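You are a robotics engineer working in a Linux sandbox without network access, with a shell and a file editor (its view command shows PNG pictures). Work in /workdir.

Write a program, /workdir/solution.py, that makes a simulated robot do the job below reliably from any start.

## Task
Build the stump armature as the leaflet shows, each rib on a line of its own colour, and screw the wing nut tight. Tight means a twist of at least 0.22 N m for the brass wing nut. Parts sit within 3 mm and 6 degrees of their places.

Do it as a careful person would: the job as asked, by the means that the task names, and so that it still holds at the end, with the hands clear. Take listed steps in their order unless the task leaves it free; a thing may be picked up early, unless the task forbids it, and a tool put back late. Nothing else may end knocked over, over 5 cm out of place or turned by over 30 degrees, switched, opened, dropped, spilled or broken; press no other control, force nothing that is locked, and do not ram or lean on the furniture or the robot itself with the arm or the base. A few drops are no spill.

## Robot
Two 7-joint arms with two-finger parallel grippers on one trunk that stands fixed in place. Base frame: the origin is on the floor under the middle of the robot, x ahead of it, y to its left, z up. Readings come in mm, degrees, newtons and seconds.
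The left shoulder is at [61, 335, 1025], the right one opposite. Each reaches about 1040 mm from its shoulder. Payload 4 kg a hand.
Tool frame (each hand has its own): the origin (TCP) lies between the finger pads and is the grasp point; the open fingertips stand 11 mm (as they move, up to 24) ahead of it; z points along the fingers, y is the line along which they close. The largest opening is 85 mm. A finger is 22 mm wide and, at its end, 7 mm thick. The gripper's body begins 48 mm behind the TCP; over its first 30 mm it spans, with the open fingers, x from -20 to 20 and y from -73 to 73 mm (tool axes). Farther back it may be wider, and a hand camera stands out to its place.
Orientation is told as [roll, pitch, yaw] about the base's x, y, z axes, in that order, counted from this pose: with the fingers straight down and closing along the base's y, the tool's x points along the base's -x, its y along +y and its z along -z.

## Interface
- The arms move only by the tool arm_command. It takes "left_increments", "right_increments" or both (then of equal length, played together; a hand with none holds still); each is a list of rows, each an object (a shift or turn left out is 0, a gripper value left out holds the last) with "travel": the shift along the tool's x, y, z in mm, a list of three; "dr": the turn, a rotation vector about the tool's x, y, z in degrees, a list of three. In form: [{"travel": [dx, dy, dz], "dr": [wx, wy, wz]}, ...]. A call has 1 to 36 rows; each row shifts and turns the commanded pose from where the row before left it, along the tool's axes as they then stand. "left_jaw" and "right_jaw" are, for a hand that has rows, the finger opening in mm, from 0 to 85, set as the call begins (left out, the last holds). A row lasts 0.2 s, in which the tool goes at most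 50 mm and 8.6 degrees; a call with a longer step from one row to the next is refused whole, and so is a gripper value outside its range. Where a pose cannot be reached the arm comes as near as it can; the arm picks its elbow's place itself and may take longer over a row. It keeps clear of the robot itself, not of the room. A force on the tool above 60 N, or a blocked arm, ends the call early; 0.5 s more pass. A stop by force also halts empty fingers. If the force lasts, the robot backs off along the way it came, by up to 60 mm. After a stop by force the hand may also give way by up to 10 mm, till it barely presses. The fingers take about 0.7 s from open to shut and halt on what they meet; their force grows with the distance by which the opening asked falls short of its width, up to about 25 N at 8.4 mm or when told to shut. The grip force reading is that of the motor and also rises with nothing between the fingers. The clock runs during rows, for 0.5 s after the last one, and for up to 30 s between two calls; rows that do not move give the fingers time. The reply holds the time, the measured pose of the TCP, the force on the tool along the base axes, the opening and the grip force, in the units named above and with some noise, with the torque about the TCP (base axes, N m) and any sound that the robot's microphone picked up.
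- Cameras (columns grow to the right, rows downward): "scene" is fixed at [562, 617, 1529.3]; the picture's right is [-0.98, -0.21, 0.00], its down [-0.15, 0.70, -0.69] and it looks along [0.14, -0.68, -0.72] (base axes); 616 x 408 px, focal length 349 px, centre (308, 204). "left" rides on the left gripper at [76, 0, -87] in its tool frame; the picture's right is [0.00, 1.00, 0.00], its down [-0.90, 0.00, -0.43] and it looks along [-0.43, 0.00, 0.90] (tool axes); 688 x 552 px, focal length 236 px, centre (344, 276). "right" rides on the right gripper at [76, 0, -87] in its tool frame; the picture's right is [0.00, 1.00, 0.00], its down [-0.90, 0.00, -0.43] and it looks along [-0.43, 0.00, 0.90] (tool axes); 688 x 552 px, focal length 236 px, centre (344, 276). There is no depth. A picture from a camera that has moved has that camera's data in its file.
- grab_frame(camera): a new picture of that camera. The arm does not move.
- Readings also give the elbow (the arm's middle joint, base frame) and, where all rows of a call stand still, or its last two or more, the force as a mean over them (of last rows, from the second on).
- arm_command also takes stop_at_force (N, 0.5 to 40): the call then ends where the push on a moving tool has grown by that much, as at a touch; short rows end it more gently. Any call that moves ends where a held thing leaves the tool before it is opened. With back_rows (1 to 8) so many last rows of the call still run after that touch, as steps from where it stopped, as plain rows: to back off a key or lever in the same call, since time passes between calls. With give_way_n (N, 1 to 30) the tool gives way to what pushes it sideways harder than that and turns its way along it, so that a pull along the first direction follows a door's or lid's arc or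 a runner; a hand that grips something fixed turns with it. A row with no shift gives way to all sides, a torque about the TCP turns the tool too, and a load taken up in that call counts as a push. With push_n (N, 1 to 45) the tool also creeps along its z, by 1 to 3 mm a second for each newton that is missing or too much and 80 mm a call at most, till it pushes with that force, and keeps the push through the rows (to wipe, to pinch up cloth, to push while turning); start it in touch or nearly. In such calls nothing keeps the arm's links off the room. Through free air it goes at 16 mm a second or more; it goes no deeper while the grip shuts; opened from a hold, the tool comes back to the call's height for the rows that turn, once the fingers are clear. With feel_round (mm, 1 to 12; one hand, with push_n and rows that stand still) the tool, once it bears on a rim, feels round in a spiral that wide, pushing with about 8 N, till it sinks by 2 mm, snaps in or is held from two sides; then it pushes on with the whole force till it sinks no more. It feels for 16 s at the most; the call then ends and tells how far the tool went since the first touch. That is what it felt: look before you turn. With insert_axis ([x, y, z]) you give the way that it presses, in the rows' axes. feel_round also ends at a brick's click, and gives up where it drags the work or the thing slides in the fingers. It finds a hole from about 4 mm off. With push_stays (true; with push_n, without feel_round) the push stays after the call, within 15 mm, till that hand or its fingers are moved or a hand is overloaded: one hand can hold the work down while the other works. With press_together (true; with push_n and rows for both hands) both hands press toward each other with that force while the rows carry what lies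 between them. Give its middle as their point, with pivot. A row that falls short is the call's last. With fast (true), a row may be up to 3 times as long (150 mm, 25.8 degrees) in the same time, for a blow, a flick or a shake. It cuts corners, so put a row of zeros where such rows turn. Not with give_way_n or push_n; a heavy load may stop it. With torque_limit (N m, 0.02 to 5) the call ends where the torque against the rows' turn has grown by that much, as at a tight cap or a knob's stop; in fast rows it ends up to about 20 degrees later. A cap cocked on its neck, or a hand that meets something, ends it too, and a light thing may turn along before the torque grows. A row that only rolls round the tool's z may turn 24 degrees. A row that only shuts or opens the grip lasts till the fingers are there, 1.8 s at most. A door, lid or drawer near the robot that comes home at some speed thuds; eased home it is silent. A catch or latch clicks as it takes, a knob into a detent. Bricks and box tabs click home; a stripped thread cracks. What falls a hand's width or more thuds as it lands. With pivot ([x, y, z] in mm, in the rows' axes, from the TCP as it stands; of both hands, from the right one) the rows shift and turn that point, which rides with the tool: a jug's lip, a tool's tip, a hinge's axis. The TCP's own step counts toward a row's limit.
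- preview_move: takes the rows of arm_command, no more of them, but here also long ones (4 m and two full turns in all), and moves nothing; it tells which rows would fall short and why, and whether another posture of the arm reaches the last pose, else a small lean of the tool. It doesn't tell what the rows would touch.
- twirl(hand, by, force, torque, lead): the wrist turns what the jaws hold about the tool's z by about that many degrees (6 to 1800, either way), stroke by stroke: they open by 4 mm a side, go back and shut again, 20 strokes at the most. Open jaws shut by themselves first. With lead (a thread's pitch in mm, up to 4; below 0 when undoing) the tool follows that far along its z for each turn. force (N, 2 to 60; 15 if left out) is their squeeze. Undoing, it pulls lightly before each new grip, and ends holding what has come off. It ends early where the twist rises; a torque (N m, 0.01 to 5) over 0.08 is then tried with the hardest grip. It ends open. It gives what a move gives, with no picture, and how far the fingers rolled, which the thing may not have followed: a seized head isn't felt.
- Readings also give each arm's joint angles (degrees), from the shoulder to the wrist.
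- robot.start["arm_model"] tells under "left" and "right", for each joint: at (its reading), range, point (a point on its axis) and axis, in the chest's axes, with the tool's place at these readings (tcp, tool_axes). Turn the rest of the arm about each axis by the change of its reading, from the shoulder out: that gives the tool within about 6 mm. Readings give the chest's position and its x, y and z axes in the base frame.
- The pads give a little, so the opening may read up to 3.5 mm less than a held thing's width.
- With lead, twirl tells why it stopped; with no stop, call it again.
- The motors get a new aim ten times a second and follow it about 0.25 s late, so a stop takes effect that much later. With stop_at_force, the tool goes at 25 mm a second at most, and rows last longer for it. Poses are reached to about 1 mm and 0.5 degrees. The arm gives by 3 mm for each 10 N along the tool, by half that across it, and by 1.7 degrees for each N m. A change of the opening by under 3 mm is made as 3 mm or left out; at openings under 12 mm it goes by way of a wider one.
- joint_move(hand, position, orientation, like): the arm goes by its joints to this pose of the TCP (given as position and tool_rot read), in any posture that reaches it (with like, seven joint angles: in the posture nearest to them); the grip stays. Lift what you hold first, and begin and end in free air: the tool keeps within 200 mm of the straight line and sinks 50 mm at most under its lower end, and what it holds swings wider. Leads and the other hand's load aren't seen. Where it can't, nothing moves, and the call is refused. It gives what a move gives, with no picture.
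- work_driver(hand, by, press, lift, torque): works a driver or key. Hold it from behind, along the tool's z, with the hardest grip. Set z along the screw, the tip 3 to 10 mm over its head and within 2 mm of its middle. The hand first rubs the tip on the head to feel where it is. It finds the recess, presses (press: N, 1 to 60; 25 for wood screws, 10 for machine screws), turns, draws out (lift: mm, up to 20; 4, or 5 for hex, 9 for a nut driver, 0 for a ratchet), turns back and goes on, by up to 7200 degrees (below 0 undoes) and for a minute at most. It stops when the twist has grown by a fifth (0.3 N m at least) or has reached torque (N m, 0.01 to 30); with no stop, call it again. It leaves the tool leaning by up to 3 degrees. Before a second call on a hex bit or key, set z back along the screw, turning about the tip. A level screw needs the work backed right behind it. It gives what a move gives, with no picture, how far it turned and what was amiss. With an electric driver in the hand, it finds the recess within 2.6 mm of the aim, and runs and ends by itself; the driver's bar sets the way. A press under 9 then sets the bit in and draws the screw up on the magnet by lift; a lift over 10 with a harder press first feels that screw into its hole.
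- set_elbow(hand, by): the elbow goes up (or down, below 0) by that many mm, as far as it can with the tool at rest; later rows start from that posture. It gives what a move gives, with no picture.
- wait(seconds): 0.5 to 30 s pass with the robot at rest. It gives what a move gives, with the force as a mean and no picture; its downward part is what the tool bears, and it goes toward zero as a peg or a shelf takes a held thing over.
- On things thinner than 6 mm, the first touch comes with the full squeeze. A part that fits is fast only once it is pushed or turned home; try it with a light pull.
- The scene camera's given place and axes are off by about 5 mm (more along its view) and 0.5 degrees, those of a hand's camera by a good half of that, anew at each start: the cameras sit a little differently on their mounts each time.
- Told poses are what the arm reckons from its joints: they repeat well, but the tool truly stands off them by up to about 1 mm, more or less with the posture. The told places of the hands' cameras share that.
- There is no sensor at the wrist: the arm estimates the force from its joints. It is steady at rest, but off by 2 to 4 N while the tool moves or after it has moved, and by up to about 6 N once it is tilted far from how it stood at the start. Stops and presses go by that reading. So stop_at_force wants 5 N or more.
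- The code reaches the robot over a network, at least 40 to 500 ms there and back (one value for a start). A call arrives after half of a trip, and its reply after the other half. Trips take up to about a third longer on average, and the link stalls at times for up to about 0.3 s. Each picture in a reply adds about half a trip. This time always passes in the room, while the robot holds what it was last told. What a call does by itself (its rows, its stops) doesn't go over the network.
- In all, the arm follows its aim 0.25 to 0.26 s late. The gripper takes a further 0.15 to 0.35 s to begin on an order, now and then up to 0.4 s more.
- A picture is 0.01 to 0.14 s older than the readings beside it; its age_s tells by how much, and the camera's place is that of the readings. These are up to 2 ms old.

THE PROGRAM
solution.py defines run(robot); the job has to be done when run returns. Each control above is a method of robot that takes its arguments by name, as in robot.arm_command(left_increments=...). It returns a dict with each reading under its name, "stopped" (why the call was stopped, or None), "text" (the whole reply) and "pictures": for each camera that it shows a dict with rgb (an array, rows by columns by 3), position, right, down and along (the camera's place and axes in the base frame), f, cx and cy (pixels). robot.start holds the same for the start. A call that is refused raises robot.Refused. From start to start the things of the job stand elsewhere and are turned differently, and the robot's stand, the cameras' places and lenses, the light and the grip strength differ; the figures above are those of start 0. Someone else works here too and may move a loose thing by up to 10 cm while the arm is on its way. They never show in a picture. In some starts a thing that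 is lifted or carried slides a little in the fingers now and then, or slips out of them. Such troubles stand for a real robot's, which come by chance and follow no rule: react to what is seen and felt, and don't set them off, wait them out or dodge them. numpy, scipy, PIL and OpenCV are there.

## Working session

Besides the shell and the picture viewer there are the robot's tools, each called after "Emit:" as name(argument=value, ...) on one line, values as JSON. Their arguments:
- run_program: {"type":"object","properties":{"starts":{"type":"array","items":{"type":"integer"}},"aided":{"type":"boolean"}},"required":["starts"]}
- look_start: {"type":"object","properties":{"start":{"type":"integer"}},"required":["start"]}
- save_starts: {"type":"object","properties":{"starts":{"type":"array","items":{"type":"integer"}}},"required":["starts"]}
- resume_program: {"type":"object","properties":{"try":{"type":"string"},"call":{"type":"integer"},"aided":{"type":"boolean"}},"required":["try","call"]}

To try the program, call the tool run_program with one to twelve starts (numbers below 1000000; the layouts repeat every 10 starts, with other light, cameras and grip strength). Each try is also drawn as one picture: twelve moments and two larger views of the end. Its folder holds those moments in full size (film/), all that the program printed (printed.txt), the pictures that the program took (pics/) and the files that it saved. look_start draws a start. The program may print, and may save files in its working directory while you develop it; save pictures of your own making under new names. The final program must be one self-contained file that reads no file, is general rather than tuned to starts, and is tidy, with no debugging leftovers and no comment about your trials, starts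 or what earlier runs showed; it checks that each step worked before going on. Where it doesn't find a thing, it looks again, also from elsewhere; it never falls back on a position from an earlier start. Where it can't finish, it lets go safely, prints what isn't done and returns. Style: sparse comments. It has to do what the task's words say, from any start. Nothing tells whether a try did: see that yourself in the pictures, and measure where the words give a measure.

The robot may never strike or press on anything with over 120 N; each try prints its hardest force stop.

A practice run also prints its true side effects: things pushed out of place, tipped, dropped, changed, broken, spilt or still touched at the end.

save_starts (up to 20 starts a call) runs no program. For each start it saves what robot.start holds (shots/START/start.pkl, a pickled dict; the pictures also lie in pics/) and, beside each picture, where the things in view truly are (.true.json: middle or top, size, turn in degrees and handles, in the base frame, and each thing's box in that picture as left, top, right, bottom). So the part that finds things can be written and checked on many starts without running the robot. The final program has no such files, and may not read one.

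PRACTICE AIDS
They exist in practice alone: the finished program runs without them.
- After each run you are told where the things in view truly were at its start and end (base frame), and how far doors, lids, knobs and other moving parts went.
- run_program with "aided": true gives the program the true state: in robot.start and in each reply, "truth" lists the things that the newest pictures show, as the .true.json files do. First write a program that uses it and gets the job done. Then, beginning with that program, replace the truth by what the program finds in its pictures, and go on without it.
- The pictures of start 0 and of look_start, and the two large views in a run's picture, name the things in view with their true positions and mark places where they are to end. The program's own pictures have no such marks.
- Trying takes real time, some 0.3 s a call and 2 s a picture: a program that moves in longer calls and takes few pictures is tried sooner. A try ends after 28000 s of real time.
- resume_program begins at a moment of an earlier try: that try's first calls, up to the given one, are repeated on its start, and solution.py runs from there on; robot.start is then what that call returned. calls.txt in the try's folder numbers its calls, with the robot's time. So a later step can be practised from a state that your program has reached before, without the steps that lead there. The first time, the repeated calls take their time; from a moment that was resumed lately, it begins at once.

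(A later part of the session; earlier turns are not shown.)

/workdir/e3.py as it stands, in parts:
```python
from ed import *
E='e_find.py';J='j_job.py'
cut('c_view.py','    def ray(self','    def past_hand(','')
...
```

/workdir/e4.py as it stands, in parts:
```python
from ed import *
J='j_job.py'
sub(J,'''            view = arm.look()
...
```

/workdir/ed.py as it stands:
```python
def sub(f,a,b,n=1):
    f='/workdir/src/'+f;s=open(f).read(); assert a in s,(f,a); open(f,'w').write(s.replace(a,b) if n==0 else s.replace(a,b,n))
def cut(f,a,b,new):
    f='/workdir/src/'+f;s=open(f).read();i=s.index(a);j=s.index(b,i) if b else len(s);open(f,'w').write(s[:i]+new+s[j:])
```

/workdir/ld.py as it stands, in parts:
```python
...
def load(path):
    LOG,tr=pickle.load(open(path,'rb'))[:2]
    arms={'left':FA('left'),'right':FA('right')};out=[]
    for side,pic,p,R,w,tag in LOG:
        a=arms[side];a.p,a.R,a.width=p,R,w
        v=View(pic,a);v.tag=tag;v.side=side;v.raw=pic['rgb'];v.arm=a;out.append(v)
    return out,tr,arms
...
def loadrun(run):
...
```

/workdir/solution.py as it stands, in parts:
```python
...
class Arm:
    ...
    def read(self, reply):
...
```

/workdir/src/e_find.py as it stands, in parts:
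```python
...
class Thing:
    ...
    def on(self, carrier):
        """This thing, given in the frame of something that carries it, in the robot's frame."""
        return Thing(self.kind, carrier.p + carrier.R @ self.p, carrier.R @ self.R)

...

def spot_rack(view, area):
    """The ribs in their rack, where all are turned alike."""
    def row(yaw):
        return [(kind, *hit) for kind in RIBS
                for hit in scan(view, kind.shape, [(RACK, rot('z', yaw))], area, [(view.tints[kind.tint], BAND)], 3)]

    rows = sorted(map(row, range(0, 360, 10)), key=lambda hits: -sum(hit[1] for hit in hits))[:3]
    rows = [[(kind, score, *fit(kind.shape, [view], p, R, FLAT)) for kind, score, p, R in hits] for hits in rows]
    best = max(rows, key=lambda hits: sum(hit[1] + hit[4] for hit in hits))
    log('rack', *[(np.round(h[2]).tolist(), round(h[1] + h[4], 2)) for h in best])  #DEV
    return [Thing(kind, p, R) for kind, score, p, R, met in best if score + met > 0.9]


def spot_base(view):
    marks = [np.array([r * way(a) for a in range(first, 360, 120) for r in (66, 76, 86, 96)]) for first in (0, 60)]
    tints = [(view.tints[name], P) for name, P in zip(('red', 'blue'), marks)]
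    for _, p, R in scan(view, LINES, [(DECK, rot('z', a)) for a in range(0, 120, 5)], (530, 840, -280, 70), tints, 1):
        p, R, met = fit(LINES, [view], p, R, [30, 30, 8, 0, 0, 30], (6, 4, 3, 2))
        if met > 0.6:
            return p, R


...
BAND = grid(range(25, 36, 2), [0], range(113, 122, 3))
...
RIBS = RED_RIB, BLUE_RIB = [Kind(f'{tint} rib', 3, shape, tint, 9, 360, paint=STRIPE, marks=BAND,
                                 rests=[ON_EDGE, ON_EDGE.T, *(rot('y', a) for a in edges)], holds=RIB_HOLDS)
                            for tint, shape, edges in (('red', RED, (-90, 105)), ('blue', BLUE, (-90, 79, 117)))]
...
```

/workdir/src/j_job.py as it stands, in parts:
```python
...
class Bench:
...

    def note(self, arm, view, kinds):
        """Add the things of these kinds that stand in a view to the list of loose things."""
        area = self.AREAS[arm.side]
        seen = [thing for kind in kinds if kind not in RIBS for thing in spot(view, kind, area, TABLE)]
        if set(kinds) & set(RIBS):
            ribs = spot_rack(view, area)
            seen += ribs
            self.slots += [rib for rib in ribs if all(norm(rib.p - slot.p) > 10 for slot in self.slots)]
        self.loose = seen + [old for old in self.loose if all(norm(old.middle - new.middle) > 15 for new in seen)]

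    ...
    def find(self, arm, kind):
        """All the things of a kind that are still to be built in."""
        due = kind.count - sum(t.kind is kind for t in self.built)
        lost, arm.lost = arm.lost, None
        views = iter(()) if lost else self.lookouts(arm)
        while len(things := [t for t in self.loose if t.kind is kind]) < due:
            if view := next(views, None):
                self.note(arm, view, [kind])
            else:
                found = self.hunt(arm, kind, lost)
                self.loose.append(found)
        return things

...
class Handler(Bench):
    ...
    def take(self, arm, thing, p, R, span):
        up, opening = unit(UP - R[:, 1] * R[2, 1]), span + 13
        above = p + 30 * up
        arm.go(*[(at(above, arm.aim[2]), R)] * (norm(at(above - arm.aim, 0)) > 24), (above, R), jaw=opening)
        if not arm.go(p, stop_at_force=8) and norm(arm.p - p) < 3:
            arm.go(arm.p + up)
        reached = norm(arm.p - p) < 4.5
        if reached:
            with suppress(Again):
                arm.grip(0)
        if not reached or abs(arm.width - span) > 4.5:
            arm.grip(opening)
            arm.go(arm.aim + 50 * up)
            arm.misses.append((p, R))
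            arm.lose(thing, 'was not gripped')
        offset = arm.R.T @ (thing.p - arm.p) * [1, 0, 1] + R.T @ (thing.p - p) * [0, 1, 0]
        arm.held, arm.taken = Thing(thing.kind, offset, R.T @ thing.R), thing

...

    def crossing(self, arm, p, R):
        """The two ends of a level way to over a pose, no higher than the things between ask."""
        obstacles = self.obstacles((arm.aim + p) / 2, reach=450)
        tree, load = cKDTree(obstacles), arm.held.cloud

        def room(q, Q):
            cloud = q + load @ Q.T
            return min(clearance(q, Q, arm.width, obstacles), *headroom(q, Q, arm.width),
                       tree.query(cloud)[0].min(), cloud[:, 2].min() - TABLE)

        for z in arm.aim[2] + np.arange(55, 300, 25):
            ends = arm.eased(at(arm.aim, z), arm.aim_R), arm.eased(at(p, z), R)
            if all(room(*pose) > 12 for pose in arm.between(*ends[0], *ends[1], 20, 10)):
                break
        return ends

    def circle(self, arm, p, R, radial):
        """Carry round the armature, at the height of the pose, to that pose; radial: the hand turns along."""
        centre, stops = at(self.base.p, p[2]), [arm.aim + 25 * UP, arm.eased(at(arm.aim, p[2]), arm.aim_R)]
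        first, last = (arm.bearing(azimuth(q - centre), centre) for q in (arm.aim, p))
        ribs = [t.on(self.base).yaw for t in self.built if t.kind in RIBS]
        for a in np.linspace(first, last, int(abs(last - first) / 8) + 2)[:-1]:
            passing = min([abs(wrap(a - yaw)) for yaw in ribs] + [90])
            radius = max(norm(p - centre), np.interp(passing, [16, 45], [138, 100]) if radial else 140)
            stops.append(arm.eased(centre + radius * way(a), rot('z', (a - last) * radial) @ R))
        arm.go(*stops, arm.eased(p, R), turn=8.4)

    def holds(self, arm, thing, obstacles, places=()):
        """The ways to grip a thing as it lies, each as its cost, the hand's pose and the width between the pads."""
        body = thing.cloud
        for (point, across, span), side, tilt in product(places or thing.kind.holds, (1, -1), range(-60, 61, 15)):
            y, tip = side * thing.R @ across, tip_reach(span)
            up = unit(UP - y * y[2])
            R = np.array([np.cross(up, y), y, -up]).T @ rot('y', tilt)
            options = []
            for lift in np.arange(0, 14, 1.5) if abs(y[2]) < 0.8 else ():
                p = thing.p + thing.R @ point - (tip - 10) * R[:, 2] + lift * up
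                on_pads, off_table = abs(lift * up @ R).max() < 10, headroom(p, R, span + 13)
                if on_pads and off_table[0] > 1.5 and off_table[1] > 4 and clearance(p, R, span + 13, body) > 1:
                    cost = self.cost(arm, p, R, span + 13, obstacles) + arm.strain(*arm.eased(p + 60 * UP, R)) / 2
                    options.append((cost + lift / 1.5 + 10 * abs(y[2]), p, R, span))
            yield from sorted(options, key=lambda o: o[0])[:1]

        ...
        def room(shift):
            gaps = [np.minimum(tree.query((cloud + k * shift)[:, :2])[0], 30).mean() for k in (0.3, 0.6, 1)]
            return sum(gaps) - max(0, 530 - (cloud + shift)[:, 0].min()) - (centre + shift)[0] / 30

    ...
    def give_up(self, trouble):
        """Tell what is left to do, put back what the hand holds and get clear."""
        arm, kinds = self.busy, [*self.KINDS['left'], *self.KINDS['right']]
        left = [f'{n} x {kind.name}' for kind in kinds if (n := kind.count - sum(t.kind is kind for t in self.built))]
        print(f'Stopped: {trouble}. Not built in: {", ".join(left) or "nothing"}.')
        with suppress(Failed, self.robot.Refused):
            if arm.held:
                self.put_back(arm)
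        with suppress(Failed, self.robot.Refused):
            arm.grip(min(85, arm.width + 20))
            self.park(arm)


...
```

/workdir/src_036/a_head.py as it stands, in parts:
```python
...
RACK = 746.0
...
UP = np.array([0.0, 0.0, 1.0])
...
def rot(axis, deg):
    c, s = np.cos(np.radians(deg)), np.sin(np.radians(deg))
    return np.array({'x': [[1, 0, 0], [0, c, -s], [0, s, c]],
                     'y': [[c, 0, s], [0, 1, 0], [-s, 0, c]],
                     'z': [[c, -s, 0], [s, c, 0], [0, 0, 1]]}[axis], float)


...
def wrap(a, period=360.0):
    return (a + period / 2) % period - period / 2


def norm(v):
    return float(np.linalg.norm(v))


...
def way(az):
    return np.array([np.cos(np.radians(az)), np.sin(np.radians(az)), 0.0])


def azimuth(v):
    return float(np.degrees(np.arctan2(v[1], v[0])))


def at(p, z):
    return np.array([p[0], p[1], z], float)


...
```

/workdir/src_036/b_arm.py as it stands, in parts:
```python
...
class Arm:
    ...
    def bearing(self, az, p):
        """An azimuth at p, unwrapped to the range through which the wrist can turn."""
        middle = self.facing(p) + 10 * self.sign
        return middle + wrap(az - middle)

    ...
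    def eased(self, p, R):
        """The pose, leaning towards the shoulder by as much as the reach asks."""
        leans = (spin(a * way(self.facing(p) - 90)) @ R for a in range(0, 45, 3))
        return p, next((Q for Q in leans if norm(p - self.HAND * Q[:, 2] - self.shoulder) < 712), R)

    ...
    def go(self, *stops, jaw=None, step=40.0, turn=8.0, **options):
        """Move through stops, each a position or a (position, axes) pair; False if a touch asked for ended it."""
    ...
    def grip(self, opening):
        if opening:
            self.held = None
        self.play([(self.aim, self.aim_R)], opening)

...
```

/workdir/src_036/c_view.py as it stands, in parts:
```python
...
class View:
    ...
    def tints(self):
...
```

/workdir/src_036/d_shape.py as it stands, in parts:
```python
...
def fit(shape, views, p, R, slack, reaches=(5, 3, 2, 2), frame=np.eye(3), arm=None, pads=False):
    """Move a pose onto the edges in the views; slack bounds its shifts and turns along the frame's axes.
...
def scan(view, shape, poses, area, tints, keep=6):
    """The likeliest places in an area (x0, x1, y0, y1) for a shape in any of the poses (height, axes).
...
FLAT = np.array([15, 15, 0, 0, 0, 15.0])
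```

```bash
cd /workdir; python3 - <<'E'
from ed import *
sub('j_job.py',"""        arm.grip(0)
        arm.go((arm.p, rot('z', turn / 2)""","""        with suppress(Again):
            arm.grip(0)
        arm.go((arm.p, rot('z', turn / 2)""")
E
./tr.sh 036_start79 655 720 170 | grep -v -E 'glimpse|pinned'; python3 - <<'E'
import pickle,numpy as np
run='036_start79'
TR=pickle.load(open(f'runs/{run}/truths.pkl','rb'))[1:];V=pickle.load(open(f'runs/{run}/views.pkl','rb'))
last=None
for T,v in zip(TR,V):
    o=[(*map(int,t['centre']),int(t['yaw'])) for t in T if 'blue' in t['name'] or 'rack' in t['name']]
    if o and o!=last and 600<v[6]<1100: print(int(v[6]),o);last=o
E
```

```text
656 r jump [634,-118,1050] err [0.4,0.3,-0.1] [0.0,0.2,0.1] F [-0.3,1.9,1.5] T -0.3 w 22 [20,25,-1,79,0,51,0]
658 r play [634,-118,985] err 0 0 F [0,1,0] T -0 w 70 [20,28,-1,87,0,40,0]
658 sight [687,-97,764] [-0.3,1.4,0.2] 1.9 0.7
658 placed red rib [-0.4,0.3,0.0] [-0.2,0.3,-1.1] 0.8 tint 1.0
658 square -1.9 2.4 35
658 DROP fake rack shift [-16.0,-58,0.0]
658 STEP 12
658 fetch blue rib [709,-492,746] 0.6 30
664 r play [743,-492,975] err [0,0,-1] 0 F 0 T -0 w 50 [-14,51,3,42,-6,76,17]
667 r play [743,-492,916] err [0,0,-1] 0 F [2,1,1] T -0 w 50 [-14,52,3,50,-6,67,18] {'stop_at_force': 12}
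667 spot blue rib [720,-480,746] -4.1 0.2 0.7
667 AGAIN the rack is not where it was
670 r play [560,-340,1000] err [0,0,-1] 0 F [-1,1,1] T -0 w 85 [0,21,3,90,-2,59,3]
670 rack ([703,-200,746],np.float64(0.5)) ([693,-258,746],np.float64(0.3)) ([778,-500,746],np.float64(0.9)) ([756,-477,746],np.float64(0.9)) ([784,-552,746],np.float64(0.
674 r play [680,-410,1000] err [1,0,-1] 0 F [1,2,1.6] T -0 w 85 [-8,32,2,75,-6,54,12]
674 rack ([672,-256,746],np.float64(0.2)) ([726,-480,746],np.float64(1.4)) ([726,-526,746],np.float64(1.3)) ([725,-434,746],np.float64(1.3))
674 fetch blue rib [726,-526,746] 0.3 37
678 r play [760,-526,975] err [-1,-1,1] 0 F [1,-1,1.6] T 0 w 50 [-16,56,3,30,-6,82,18]
681 r play [760,-526,916] err [0,0,1] 0 F [0,1.6,1] T -0 w 50 [-16,57,3,40,-6,72,19] {'stop_at_force': 12}
681 spot blue rib [726,-526,746] 0.4 0.6 0.8
684 r play [764,-526,887] err 0 0 F [1,2.2,1] T -0 w 22 [-16,59,3,41,-6,69,19]
686 r play [764,-526,857] err 0 0 F [0,0,1] T -0 w 22 [-16,60,2,44,-6,65,20] {'stop_at_force': 8}
687 r play [764,-526,857] err [0,0,1] 0 F [-1,0,1.7] T -0 w 9.2 [-16,60,2,44,-6,65,20]
690 r play [738,-379,922] err [-1,-1,0] 0 F [-1,0,0] T -0 w 9.2 [6,50,16,54,-6,68,-34]
692 r play [722,-291,922] err [-1,0,-1] 0 F [2.5,1,1.6] T -0 w 24 [17,53,23,50,-8,75,-66]
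692 DROP blue rib 8 [704,-257,810]
693 r play [722,-291,922] err [-1,0,0] 0 F [2.5,0,1.7] T -0 w 0 [17,53,23,50,-7,75,-66]
693 AGAIN the blue rib slipped out
693 fetch blue rib [725,-434,746] 1.2 133
697 r play [722,-291,1050] err 0 0 F [-1.6,0,1] T 0 w 0 [15,49,24,34,-7,92,-65]
702 r jump [520,-370,1050] err [-0.3,0.9,0.3] [-0.1,-0.2,0.1] F [1.6,0.8,2.0] T -0.3 w 0.0 [-3,8,4,101,-4,51,9]
704 r play [520,-370,1000] err [0,0,-1] 0 F [1,2.0,0] T -0 w 85 [-7,11,0,107,-3,42,8]
704 stand up blue rib [761,-433,812] 0.0 cost 4.3 [747,-424,847] [0.0,-0.9,-0.5] [-0.0,0.5,-0.9] to [561,-527,740] -21 0.0
706 r play [520,-370,1050] err 0 0 F [1.8,0,1] T -0 w 85 [-6,8,0,100,-3,52,8]
710 r jump [747,-424,1050] err [0.1,0.5,-0.7] [-0.1,-0.0,0.2] F [1.9,-0.6,-0.6] T -0.4 w 85 [15,63,0,31,60,97,75]
712 r play [747,-424,975] err 0 0 F [1.9,-1.7,1] T -0 w 58 [14,69,0,30,58,96,76]
717 r play [747,-424,892] err [0,1,1] 0 F [2.1,0,-1] T -0 w 58 [14,73,0,35,58,92,68] {'stop_at_force': 12}
717 close [-0.4,0.8,-0.1] 0.1
717 AGAIN the blue rib is not where it was
720 r play [747,-424,1050] err 0 0 F [1,-3.1,0] T -0 w 58 [15,63,0,30,60,98,76]
623 [(759, -436, 811, 1), (759, -482, 811, 1), (760, -528, 811, 1)]
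703 [(794, -336, 811, -10), (788, -376, 811, -10), (659, -242, 776, 132)]
797 [(803, -306, 811, -15), (675, -2, 875, 97), (659, -242, 776, 132)]
824 [(803, -306, 811, -15), (680, -40, 829, 97), (659, -242, 776, 132)]
923 [(628, -345, 758, 175), (680, -40, 829, 97), (671, -234, 756, 58)]
1046 [(628, -345, 758, 175), (680, -40, 829, 97), (697, -250, 744, 55)]
```

```bash
cd /workdir; grep -h ' rack (' runs/03[346]_*/log.txt runs/022_*/log.txt | sed 's/np.float64//g; s/\.0,/,/g; s/, 746.0//g' | python3 -c "
import sys,re
for l in sys.stdin:
    print(l.split()[0],' '.join('%s,%s:%s'%m for m in re.findall(r'\[(\d+), (-?\d+)[^]]*\], \(?([\d.]+)',l)))
"
```

```text
29 696,-301:1.3 695,-347:1.34 694,-393:1.19 693,-439:1.21 693,-486:1.13 692,-532:1.07
27 717,-348:1.46 715,-302:1.3 714,-394:1.33 714,-441:1.21 713,-486:1.17 713,-532:1.08
528 640,-201:0.45 643,-252:0.25 713,-440:1.27 713,-486:1.19 712,-532:1.09
28 701,-272:1.39 702,-365:1.31 700,-318:1.29 697,-456:1.24 695,-502:1.18 698,-410:1.22
27 694,-348:1.43 695,-302:1.32 693,-394:1.3 692,-440:1.24 690,-531:1.2 691,-486:1.15
28 708,-349:1.25 709,-303:1.19 702,-394:1.15 699,-440:1.14 696,-485:1.11 693,-531:1.06
528 622,-244:0.32 699,-440:1.19 695,-486:1.11 692,-531:1.03
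30 724,-296:1.31 724,-342:1.41 725,-388:1.21 726,-434:1.15 727,-480:1.11 728,-527:1.05
873 618,-242:0.22 726,-435:1.18 728,-528:1.09 727,-482:1.11
1420 637,-204:0.78 636,-215:0.62 638,-268:0.25 672,-215:0.71 601,-200:0.55 576,-236:0.35
1424 688,-283:0.21 636,-206:0.68 641,-215:0.52 726,-231:0.38
1427 567,-457:0.32 551,-470:0.32 535,-499:0.23
27 715,-346:1.51 714,-392:1.39 716,-300:1.3 713,-531:1.17 714,-438:1.24 713,-484:1.18
29 726,-335:1.19 728,-383:1.08 730,-289:1.26 716,-473:1.23 713,-519:1.1 719,-427:1.15
27 702,-273:1.29 699,-365:1.31 700,-319:1.28 697,-457:1.16 696,-502:1.11 698,-411:1.16
27 704,-324:1.3 705,-415:1.2 706,-370:1.18 706,-461:1.16 707,-507:1.1 707,-552:0.98
26 725,-363:1.12 732,-272:1.23 727,-317:1.19 716,-408:1.23 711,-454:1.15 705,-500:1.09
27 695,-348:1.39 691,-394:1.23 693,-302:1.18 690,-440:1.15 688,-532:1.04 689,-486:1.02
27 715,-348:1.5 714,-394:1.33 715,-302:1.26 714,-441:1.2 713,-486:1.16 713,-533:1.08
875 640,-201:0.45 642,-253:0.27 713,-441:1.28 713,-486:1.13 712,-532:1.12
28 702,-272:1.39 700,-318:1.36 702,-365:1.26 695,-502:1.19 697,-456:1.22 698,-410:1.22
40 694,-348:1.47 695,-302:1.33 693,-394:1.27 692,-440:1.25 690,-531:1.18 691,-485:1.13
45 723,-296:1.29 724,-342:1.34 725,-388:1.22 725,-434:1.13 726,-480:1.11 727,-526:1.04
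670 703,-200:0.51 693,-258:0.3 778,-500:0.88 756,-477:0.9 784,-552:0.73
674 672,-256:0.25 726,-480:1.41 726,-526:1.32 725,-434:1.31
36 741,-305:1.4 724,-395:1.21 736,-350:1.13 716,-440:1.22 708,-486:1.2 699,-531:1.12
602 671,-205:1.03 665,-217:0.75 657,-270:0.21 727,-518:0.73 700,-217:0.63 711,-491:0.69
605 673,-252:0.24 716,-440:1.29 707,-485:1.28 699,-530:1.21
828 682,-204:0.76 675,-220:0.6 668,-272:0.26 578,-535:0.84 572,-566:0.85 581,-521:0.63
830 672,-262:0.27 757,-339:0.32 700,-531:1.18 728,-216:0.49 702,-517:0.5
834 580,-524:0.86 583,-498:0.64 587,-482:0.55
27 698,-306:1.16 701,-353:1.11 699,-398:1.22 701,-444:1.24 704,-490:1.19 706,-536:1.04
28 713,-346:1.33 714,-301:1.29 713,-392:1.31 713,-439:1.25 712,-531:1.09 712,-485:1.09
26 730,-333:1.09 730,-287:1.26 724,-379:1.15 717,-471:1.18 721,-425:1.16 714,-517:1.09
27 703,-365:1.18 703,-272:1.29 702,-318:1.27 698,-456:1.15 700,-410:1.2 697,-502:1.06
27 707,-326:1.21 708,-372:1.2 709,-418:1.16 710,-510:1.0 710,-465:1.09 711,-556:0.99
27 721,-365:1.11 724,-319:1.22 729,-273:1.23 713,-410:1.24 707,-455:1.09 702,-501:1.09
40 696,-301:1.3 698,-347:1.23 694,-393:1.18 693,-439:1.22 692,-486:1.15 691,-532:1.05
29 728,-399:1.12 742,-307:1.22 732,-352:1.08 706,-487:1.23 715,-442:1.21 698,-532:1.17
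28 707,-346:1.39 710,-301:1.19 704,-392:1.15 701,-438:1.14 698,-483:1.05 695,-529:0.98
32 697,-306:1.23 701,-398:1.17 699,-352:1.05 708,-535:1.04 704,-444:1.16 706,-490:1.09
26 719,-345:1.33 719,-300:1.31 720,-392:1.27 720,-438:1.24 721,-484:1.17 721,-530:1.06
```

```bash
cd /workdir; python3 - <<'E'
from ed import *
cut('e_find.py',"def spot_rack(view, area):","def spot_base",'''def spot_rack(view, kinds, area):
    """The ribs in their rack, where all are turned alike."""
    def row(yaw):
        return [(kind, *hit) for kind in kinds
                for hit in scan(view, kind.shape, [(RACK, rot('z', yaw))], area, [(view.tints[kind.tint], BAND)], 3)]

    rows = sorted(map(row, range(0, 360, 10)), key=lambda hits: -sum(hit[1] for hit in hits))[:6]
    rows = [[(kind, score, *fit(kind.shape, [view], p, R, FLAT)) for kind, score, p, R in hits] for hits in rows]
    best = max(rows, key=lambda hits: sum(max(0, hit[1] + hit[4] - 0.8) for hit in hits))
    log('rack', *[(np.round(h[2]).tolist(), round(h[1] + h[4], 2)) for h in best])  #DEV
    return [Thing(kind, p, R) for kind, score, p, R, met in best if score + met > 0.95]


''')
sub('j_job.py',"""            ribs = spot_rack(view, area)
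""","""            ribs = spot_rack(view, [kind for kind in RIBS if self.due(kind)], (*area[:3], self.base.p[1] - 115))
""")
sub('j_job.py',"""    def note(self, arm, view, kinds):""","""    def due(self, kind):
        return kind.count - sum(t.kind is kind for t in self.built)

    def note(self, arm, view, kinds):""")
sub('j_job.py',"""        due = kind.count - sum(t.kind is kind for t in self.built)
        lost, arm.lost""","""        lost, arm.lost""")
sub('j_job.py',"if t.kind is kind]) < due:","if t.kind is kind]) < self.due(kind):")
sub('j_job.py',"left = [f'{n} x {kind.name}' for kind in kinds if (n := kind.count - sum(t.kind is kind for t in self.built))]","left = [f'{self.due(kind)} x {kind.name}' for kind in kinds if self.due(kind)]")
E
cat > t52.py <<'E'
from ld import *
import time
def log(*a):
    if a[0]=='rack': print('   ',[(int(h[0][0]),int(h[0][1]),float(h[1])) for h in a[1:]])
import ld;ld.log=log
for run,t,kinds in (('036_start79',670,RIBS[1:]),('036_start86',602,RIBS[1:]),('036_start70',875,RIBS[1:]),('033_start55',828,RIBS[1:]),('033_start79',873,RIBS[1:]),('036_start79',45,RIBS),('034_start83',27,RIBS),('036_start88',28,RIBS)):
    L=loadrun(run);meta=pickle.load(open('runs/%s/views.pkl'%run,'rb'))
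    i=[i for i in range(len(L)) if meta[i][6]<=t+.6 and meta[i][0]=='right' and abs(meta[i][1][1]+340)<3]
    if not i: continue
    v=L[i[-1]];t0=time.time();print(run,t,meta[i[-1]][6])
    r=spot_rack(v,kinds,(505,900,-620,-215));print('   ',[round(x.yaw) for x in r],round(time.time()-t0,1))
E
python3 t52.py; tail -12 ld.py
```

```text
036_start79 670 670.3
    [(726, -434, 1.27), (726, -480, 1.13), (727, -526, 1.12)]
    [1, 1, 1] 1.0
036_start86 602 602.4
    [(708, -485, 1.22), (699, -530, 1.15), (716, -440, 1.16)]
    [-10, -11, -11] 0.9
036_start70 875 875.2
    [(713, -441, 1.3), (713, -486, 1.13), (712, -532, 1.09)]
    [0, -1, -1] 1.1
033_start55 828 19.9
    [(695, -441, 1.24), (694, -534, 1.1), (694, -488, 1.06)]
    [0, 0, -1] 1.3
033_start79 873 872.8
    [(726, -435, 1.22), (727, -482, 1.15), (728, -528, 1.1)]
    [1, 1, 1] 1.0
036_start79 45 33.6
    [(723, -297, 1.34), (724, -343, 1.36), (724, -388, 1.25), (725, -480, 1.21), (724, -434, 1.13), (725, -526, 1.1)]
    [1, 1, 0, 0, 0, 1] 1.7
034_start83 27 16.8
    [(707, -327, 1.29), (708, -420, 1.27), (708, -373, 1.28), (709, -466, 1.19), (710, -513, 1.09), (710, -559, 1.01)]
    [4, 1, 1, 1, 1, 1] 1.7
036_start88 28 16.7
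    [(705, -302, 1.19), (707, -395, 1.29), (704, -349, 1.12), (709, -441, 1.24), (712, -487, 1.18), (714, -533, 1.11)]
    [2, 3, 0, 3, 3, 3] 2.0
    files=[f for f in sorted(glob.glob(d+'/pics/*.png'),key=lambda f:int(os.path.basename(f).split('_')[0])) if not os.path.basename(f).startswith('000') and 'scene' not in f][-len(meta):]
    st=pickle.load(open(d+'/state.pkl','rb')) if os.path.exists(d+'/state.pkl') else {}
    class L:
        def __len__(s): return len(meta)
        def __getitem__(s,i):
            side,p,R,w,mount,wood,t=meta[i][:7]
            a=FA(side);a.p,a.R,a.width,a.mount,a.wood=p,R,w,st[side][0] if side in st else mount,wood
            if side in st: a.base,a.yaw=st[side][2:4]
            pic=geo.cam(files[i]);v=View(pic,a);v.raw=pic['rgb'];v.arm=a;v.side=side;v.t=t;v.n=i;v.file=files[i];return v
    return L()
def log(*a): pass
def show(*a,**k): pass
```

```bash
cd /workdir; python3 - <<'E'
from ed import *
cut('j_job.py',"    def circle(self, arm, p, R, radial):","    def holds(",'''    def circle(self, arm, p, R, radial):
        """Carry round the armature, at the height of the pose, to that pose; radial: the hand turns along."""
        centre, stops = at(self.base.p, p[2]), []
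        first, last = (arm.bearing(azimuth(q - centre), centre) for q in (arm.aim, p))
        ribs = [t.on(self.base).yaw for t in self.built if t.kind in RIBS]
        for a in np.linspace(first, last, int(abs(last - first) / 8) + 2)[:-1]:
            passing = min([abs(wrap(a - yaw)) for yaw in ribs] + [90])
            radius = max(norm(p - centre), np.interp(passing, [16, 45], [138, 100]) if radial else 140)
            stops.append(arm.eased(centre + radius * way(a), rot('z', (a - last) * radial) @ R))
        ends = self.crossing(arm, *stops[0], p[2] - arm.aim[2], 4)
        log('circle', ends[0][0][2] - p[2])  #DEV
        arm.go(arm.aim + 25 * UP, *ends, *stops, arm.eased(p, R), turn=8.4)

''')
sub('j_job.py',"def crossing(self, arm, p, R):","def crossing(self, arm, p, R, rise=55, gap=12):")
sub('j_job.py',"np.arange(55, 300, 25)","rise + np.arange(0, 250, 25)")
sub('j_job.py',"room(*pose) > 12","room(*pose) > gap")
E
sed -n '/def crossing/,/def circle/p' src/j_job.py; grep -n "between" src/*.py
```

```text
    def crossing(self, arm, p, R, rise=55, gap=12):
        """The two ends of a level way to over a pose, no higher than the things between ask."""
        obstacles = self.obstacles((arm.aim + p) / 2, reach=450)
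        tree, load = cKDTree(obstacles), arm.held.cloud

        def room(q, Q):
            cloud = q + load @ Q.T
            return min(clearance(q, Q, arm.width, obstacles), *headroom(q, Q, arm.width),
                       tree.query(cloud)[0].min(), cloud[:, 2].min() - TABLE)

        for z in arm.aim[2] + rise + np.arange(0, 250, 25):
            ends = arm.eased(at(arm.aim, z), arm.aim_R), arm.eased(at(p, z), R)
            if all(room(*pose) > gap for pose in arm.between(*ends[0], *ends[1], 20, 10)):
                break
        return ends

    def circle(self, arm, p, R, radial):
src/b_arm.py:110:        poses = self.between(self.aim, self.aim_R, p, R, 40, 8)
src/b_arm.py:119:    def between(self, p0, R0, p1, R1, step, turn):
src/b_arm.py:158:            poses += self.between(p0, R0, p1, R1, step, turn)
src/b_arm.py:179:        poses = self.between(self.aim, R, near, R, 40, 8) + self.between(near, R, p, R, 2.5, 8)
src/d_shape.py:57:        """Whether the shape lies between the points and the eye, all in its own frame."""
src/j_job.py:326:        """The two ends of a level way to over a pose, no higher than the things between ask."""
src/j_job.py:337:            if all(room(*pose) > gap for pose in arm.between(*ends[0], *ends[1], 20, 10)):
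src/j_job.py:355:        """The ways to grip a thing as it lies, each as its cost, the hand's pose and the width between the pads."""
src/j_job.py:727:        """Half turns with the hub between the fingers, which bear on the wings; small steps once it is seated."""
src/j_job.py:754:                raise Failed('the wing nut is not between the fingers')
```

```bash
cd /workdir && ./mk.sh && wc solution.py && ls runs | tail -5 && python -c "import ast;ast.parse(open('solution.py').read())" && cat mk.sh && cat lg.sh
```

```text
1835 solution.py
 1835 12196 93042 solution.py
037_start72
038_start72
039_start72
040_start72
041_start88
#!/bin/sh
cd /workdir
if [ "$1" = final ]; then cat src/[a-y]_*.py | grep -v '#DEV' | sed 's/^#FIN//' > solution.py; else cat src/[a-z]_*.py > solution.py; fi
python3 -m py_compile solution.py && wc -l solution.py
#!/bin/sh
# lg.sh RUN : the events of a run
grep -E 'STEP|DROP|AGAIN|HUNTED|stand up|^[0-9]+ (down|drag|draw|slid)|REFUSED|Error|Failed|60 N|blocked|over the limit' runs/$1/log.txt | awk '/REFUSED/{if(r)next;r=1}!/REFUSED/{r=0}/STEP/{s=$0;next}{if(s)print s;s="";print}' | sed 's/\.[0-9]*\([],)]\)/\1/g; s/err.* F / F /; s/, /,/g' | cut -c1-${2:-170}
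```

Emit:
run_program(starts=[90,91,92,93])

```text
start 90: the program ran to its end; ended at 1019 s after 482 calls; force stops 0; side effects: none; picture: runs/042_start90/film.png
truly, at the start (base frame, mm): armature base middle [673.0, -114.0, 834.0], turned -81.0 degrees; large slotted disc middle [610.0, 103.0, 752.0], turned -88.0 degrees; spacer tube middle [706.0, 210.0, 750.0], turned -76.0 degrees; small slotted disc middle [607.0, 262.0, 752.0], turned -55.0 degrees; spacer tube middle [719.0, 265.0, 750.0], turned -106.0 degrees; small slotted disc middle [780.0, 89.0, 752.0], turned -32.0 degrees; spacer tube middle [667.0, 358.0, 750.0], turned -82.0 degrees; red root rib middle [754.0, -302.0, 811.0], turned -1.0 degrees; blue branch rib middle [749.0, -440.0, 811.0], turned -1.0 degrees; red root rib middle [753.0, -348.0, 811.0], turned -1.0 degrees; blue branch rib middle [749.0, -486.0, 811.0], turned -1.0 degrees; red root rib middle [753.0, -394.0, 811.0], turned -1.0 degrees; blue branch rib middle [748.0, -532.0, 811.0], turned -1.0 degrees; branch stub middle [601.0, -273.0, 762.0], turned -105.0 degrees; branch stub middle [608.0, -363.0, 762.0], turned -89.0 degrees; branch stub middle [608.0, -412.0, 762.0], turned -96.0 degrees
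truly, at the end (base frame, mm): armature base middle [673.0, -114.0, 834.0], turned -81.0 degrees; large slotted disc middle [673.0, -114.0, 796.0], turned -141.0 degrees; small slotted disc middle [673.0, -114.0, 884.0], turned -141.0 degrees; small slotted disc middle [673.0, -114.0, 840.0], turned -81.0 degrees; red root rib middle [613.0, -91.0, 829.0], turned 160.0 degrees; blue branch rib middle [663.0, -54.0, 829.0], turned 100.0 degrees; red root rib middle [721.0, -74.0, 829.0], turned 40.0 degrees; blue branch rib middle [625.0, -152.0, 829.0], turned -141.0 degrees; red root rib middle [683.0, -176.0, 829.0], turned -80.0 degrees; blue branch rib middle [729.0, -135.0, 829.0], turned -20.0 degrees; branch stub middle [656.0, -18.0, 843.0], turned -1.0 degrees; branch stub middle [597.0, -175.0, 843.0], turned -178.0 degrees; branch stub middle [763.0, -147.0, 843.0], turned -104.0 degrees; crown ring middle [673.0, -113.0, 903.0], turned -121.0 degrees; brass wing nut middle [673.0, -114.0, 929.0], turned -46.0 degrees; vent pin middle [651.0, 545.0, 779.0], turned -90.0 degrees
Trying again: the wing nut did not take the thread.

start 91: the program ran to its end; ended at 920 s after 414 calls; force stops 0; side effects: none; picture: runs/042_start91/film.png
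truly, at the start (base frame, mm): armature base middle [655.0, -108.0, 834.0], turned -84.0 degrees; large slotted disc middle [626.0, 96.0, 752.0], turned -92.0 degrees; spacer tube middle [674.0, 215.0, 750.0], turned -106.0 degrees; small slotted disc middle [578.0, 253.0, 752.0], turned -71.0 degrees; spacer tube middle [731.0, 220.0, 750.0], turned -98.0 degrees; small slotted disc middle [770.0, 108.0, 752.0], turned -69.0 degrees; spacer tube middle [618.0, 358.0, 750.0], turned -96.0 degrees; red root rib middle [769.0, -291.0, 811.0], turned -4.0 degrees; blue branch rib middle [756.0, -429.0, 811.0], turned -4.0 degrees; red root rib middle [765.0, -337.0, 811.0], turned -4.0 degrees; blue branch rib middle [752.0, -474.0, 811.0], turned -4.0 degrees; red root rib middle [762.0, -383.0, 811.0], turned -4.0 degrees; blue branch rib middle [749.0, -520.0, 811.0], turned -4.0 degrees; branch stub middle [582.0, -258.0, 762.0], turned -97.0 degrees; branch stub middle [632.0, -302.0, 762.0], turned -120.0 degrees; branch stub middle [662.0, -403.0, 762.0], turned -64.0 degrees
truly, at the end (base frame, mm): armature base middle [655.0, -108.0, 834.0], turned -84.0 degrees; large slotted disc middle [654.0, -108.0, 796.0], turned -143.0 degrees; small slotted disc middle [654.0, -108.0, 884.0], turned 156.0 degrees; small slotted disc middle [654.0, -108.0, 840.0], turned -143.0 degrees; red root rib middle [596.0, -83.0, 829.0], turned 158.0 degrees; blue branch rib middle [647.0, -49.0, 829.0], turned 98.0 degrees; red root rib middle [705.0, -70.0, 829.0], turned 37.0 degrees; blue branch rib middle [606.0, -144.0, 829.0], turned -144.0 degrees; red root rib middle [662.0, -171.0, 829.0], turned -83.0 degrees; blue branch rib middle [710.0, -132.0, 829.0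], turned -23.0 degrees; branch stub middle [642.0, -12.0, 843.0], turned 1.0 degrees; branch stub middle [576.0, -165.0, 843.0], turned 126.0 degrees; branch stub middle [743.0, -146.0, 843.0], turned -28.0 degrees; crown ring middle [654.0, -108.0, 903.0], turned -136.0 degrees; brass wing nut middle [655.0, -108.0, 929.0], turned -52.0 degrees; rib rack middle [757.0, -404.0, 751.0], turned -94.0 degrees

start 92: the program ran to its end; ended at 1237 s after 510 calls; force stops 0; side effects: none; picture: runs/042_start92/film.png
truly, at the start (base frame, mm): armature base middle [683.0, -105.0, 834.0], turned -93.0 degrees; large slotted disc middle [606.0, 95.0, 752.0], turned -86.0 degrees; spacer tube middle [836.0, 81.0, 750.0], turned -96.0 degrees; small slotted disc middle [637.0, 278.0, 752.0], turned -60.0 degrees; spacer tube middle [728.0, 255.0, 750.0], turned -90.0 degrees; small slotted disc middle [731.0, 96.0, 752.0], turned -90.0 degrees; spacer tube middle [746.0, 346.0, 750.0], turned -79.0 degrees; red root rib middle [741.0, -272.0, 811.0], turned -1.0 degrees; blue branch rib middle [735.0, -410.0, 811.0], turned -1.0 degrees; red root rib middle [740.0, -318.0, 811.0], turned -1.0 degrees; blue branch rib middle [734.0, -456.0, 811.0], turned -1.0 degrees; red root rib middle [739.0, -364.0, 811.0], turned -1.0 degrees; blue branch rib middle [732.0, -502.0, 811.0], turned -1.0 degrees; branch stub middle [634.0, -250.0, 762.0], turned -84.0 degrees; branch stub middle [560.0, -315.0, 762.0], turned -69.0 degrees; branch stub middle [563.0, -430.0, 762.0], turned -107.0 degrees
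truly, at the end (base frame, mm): armature base middle [683.0, -105.0, 834.0], turned -93.0 degrees; large slotted disc middle [683.0, -105.0, 796.0], turned -154.0 degrees; small slotted disc middle [683.0, -105.0, 884.0], turned -156.0 degrees; small slotted disc middle [683.0, -106.0, 840.0], turned -154.0 degrees; red root rib middle [630.0, -69.0, 829.0], turned 146.0 degrees; blue branch rib middle [688.0, -45.0, 829.0], turned 86.0 degrees; red root rib middle [741.0, -78.0, 829.0], turned 26.0 degrees; blue branch rib middle [629.0, -131.0, 829.0], turned -154.0 degrees; red root rib middle [679.0, -168.0, 829.0], turned -93.0 degrees; blue branch rib middle [733.0, -139.0, 829.0], turned -33.0 degrees; branch stub middle [691.0, -8.0, 843.0], turned 0.0 degrees; branch stub middle [596.0, -147.0, 843.0], turned -146.0 degrees; branch stub middle [765.0, -159.0, 843.0], turned 6.0 degrees; crown ring middle [683.0, -105.0, 903.0], turned -112.0 degrees; brass wing nut middle [683.0, -105.0, 929.0], turned -72.0 degrees; rib rack middle [735.0, -387.0, 751.0], turned -91.0 degrees
Trying again: the spacer slipped out.
Trying again: the small disc slipped out.
Trying again: a rib did not go into its slots.

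start 93: the program ran to its end; ended at 1192 s after 486 calls; force stops 0; side effects: none; picture: runs/042_start93/film.png
truly, at the start (base frame, mm): armature base middle [636.0, -103.0, 834.0], turned -98.0 degrees; large slotted disc middle [641.0, 105.0, 752.0], turned -90.0 degrees; spacer tube middle [728.0, 204.0, 750.0], turned -85.0 degrees; small slotted disc middle [625.0, 279.0, 752.0], turned -59.0 degrees; spacer tube middle [724.0, 247.0, 750.0], turned -88.0 degrees; small slotted disc middle [786.0, 104.0, 752.0], turned -52.0 degrees; spacer tube middle [770.0, 346.0, 750.0], turned -70.0 degrees; red root rib middle [744.0, -325.0, 811.0], turned 1.0 degrees; blue branch rib middle [744.0, -463.0, 811.0], turned 1.0 degrees; red root rib middle [745.0, -371.0, 811.0], turned 1.0 degrees; blue branch rib middle [744.0, -509.0, 811.0], turned 1.0 degrees; red root rib middle [746.0, -417.0, 811.0], turned 1.0 degrees; blue branch rib middle [745.0, -555.0, 811.0], turned 1.0 degrees; branch stub middle [632.0, -268.0, 762.0], turned -101.0 degrees; branch stub middle [582.0, -334.0, 762.0], turned -71.0 degrees; branch stub middle [647.0, -394.0, 762.0], turned -124.0 degrees
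truly, at the end (base frame, mm): armature base middle [690.0, -113.0, 834.0], turned -97.0 degrees; large slotted disc middle [690.0, -113.0, 796.0], turned -98.0 degrees; small slotted disc middle [690.0, -113.0, 884.0], turned -99.0 degrees; small slotted disc middle [690.0, -113.0, 840.0], turned -39.0 degrees; red root rib middle [640.0, -74.0, 829.0], turned 143.0 degrees; blue branch rib middle [698.0, -53.0, 829.0], turned 83.0 degrees; red root rib middle [749.0, -89.0, 829.0], turned 24.0 degrees; blue branch rib middle [633.0, -136.0, 829.0], turned -158.0 degrees; red root rib middle [681.0, -176.0, 829.0], turned -97.0 degrees; blue branch rib middle [737.0, -151.0, 829.0], turned -38.0 degrees; branch stub middle [702.0, -16.0, 843.0], turned 5.0 degrees; branch stub middle [599.0, -149.0, 843.0], turned -171.0 degrees; branch stub middle [766.0, -174.0, 843.0], turned -44.0 degrees; crown ring middle [690.0, -113.0, 903.0], turned -149.0 degrees; brass wing nut middle [690.0, -113.0, 929.0], turned -48.0 degrees; rib rack middle [743.0, -440.0, 751.0], turned -89.0 degrees
Trying again: the base was not seen clearly.
Trying again: the cap slipped out.
Trying again: the cap slipped out.
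```

```bash
cd /workdir && for r in 042_start90 042_start91 042_start92 042_start93; do echo == $r; grep circle runs/$r/log.txt | tr '\n' ';'; echo; ./lg.sh $r 150; done
```

```text
== 042_start90
273 circle 0.0;315 circle 0.0;348 circle 0.0;384 circle 0.0;426 circle 0.0;467 circle 0.0;907 circle 0.0;949 circle 0.0;997 circle 0.0;
45 STEP 2
45 draw [672,-114,763] [675,-112,764] 0.0 0.2
529 STEP 16
631 AGAIN the wing nut did not take the thread
642 down [0,-0,0]
== 042_start91
286 circle 0.0;328 circle 0.0;364 circle 0.0;400 circle 0.0;442 circle 0.0;483 circle 0.0;810 circle 0.0;850 circle 0.0;894 circle 0.0;
49 STEP 2
49 draw [653,-109,764] [655,-112,764] 0.0 0.16
== 042_start92
394 circle 0.0;442 circle 0.0;534 circle 0.0;573 circle 0.0;615 circle 0.0;666 circle 0.0;712 circle 0.0;1111 circle 0.0;1154 circle 0.0;1206 circle 0.0;
53 STEP 2
53 draw [682,-106,764] [695,-102,764] 7.62 2.27
138 STEP 5
156 AGAIN the spacer slipped out
288 STEP 8
308 AGAIN the small disc slipped out
429 STEP 10
453 slid 17.96
498 AGAIN a rib did not go into its slots
516 down [-0,-0,4]
601 STEP 12
632 slid 20.53
== 042_start93
385 circle 0.0;436 circle 0.0;473 circle 0.0;517 circle 0.0;561 circle 0.0;609 circle 0.0;1069 circle 0.0;1113 circle 0.0;1161 circle 0.0;
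18 STEP 0
31 AGAIN the base was not seen clearly
68 STEP 2
68 draw [708,-162,764] [695,-112,764] 65.37 2.62
636 STEP 15
667 AGAIN the cap slipped out
707 AGAIN the cap slipped out
```

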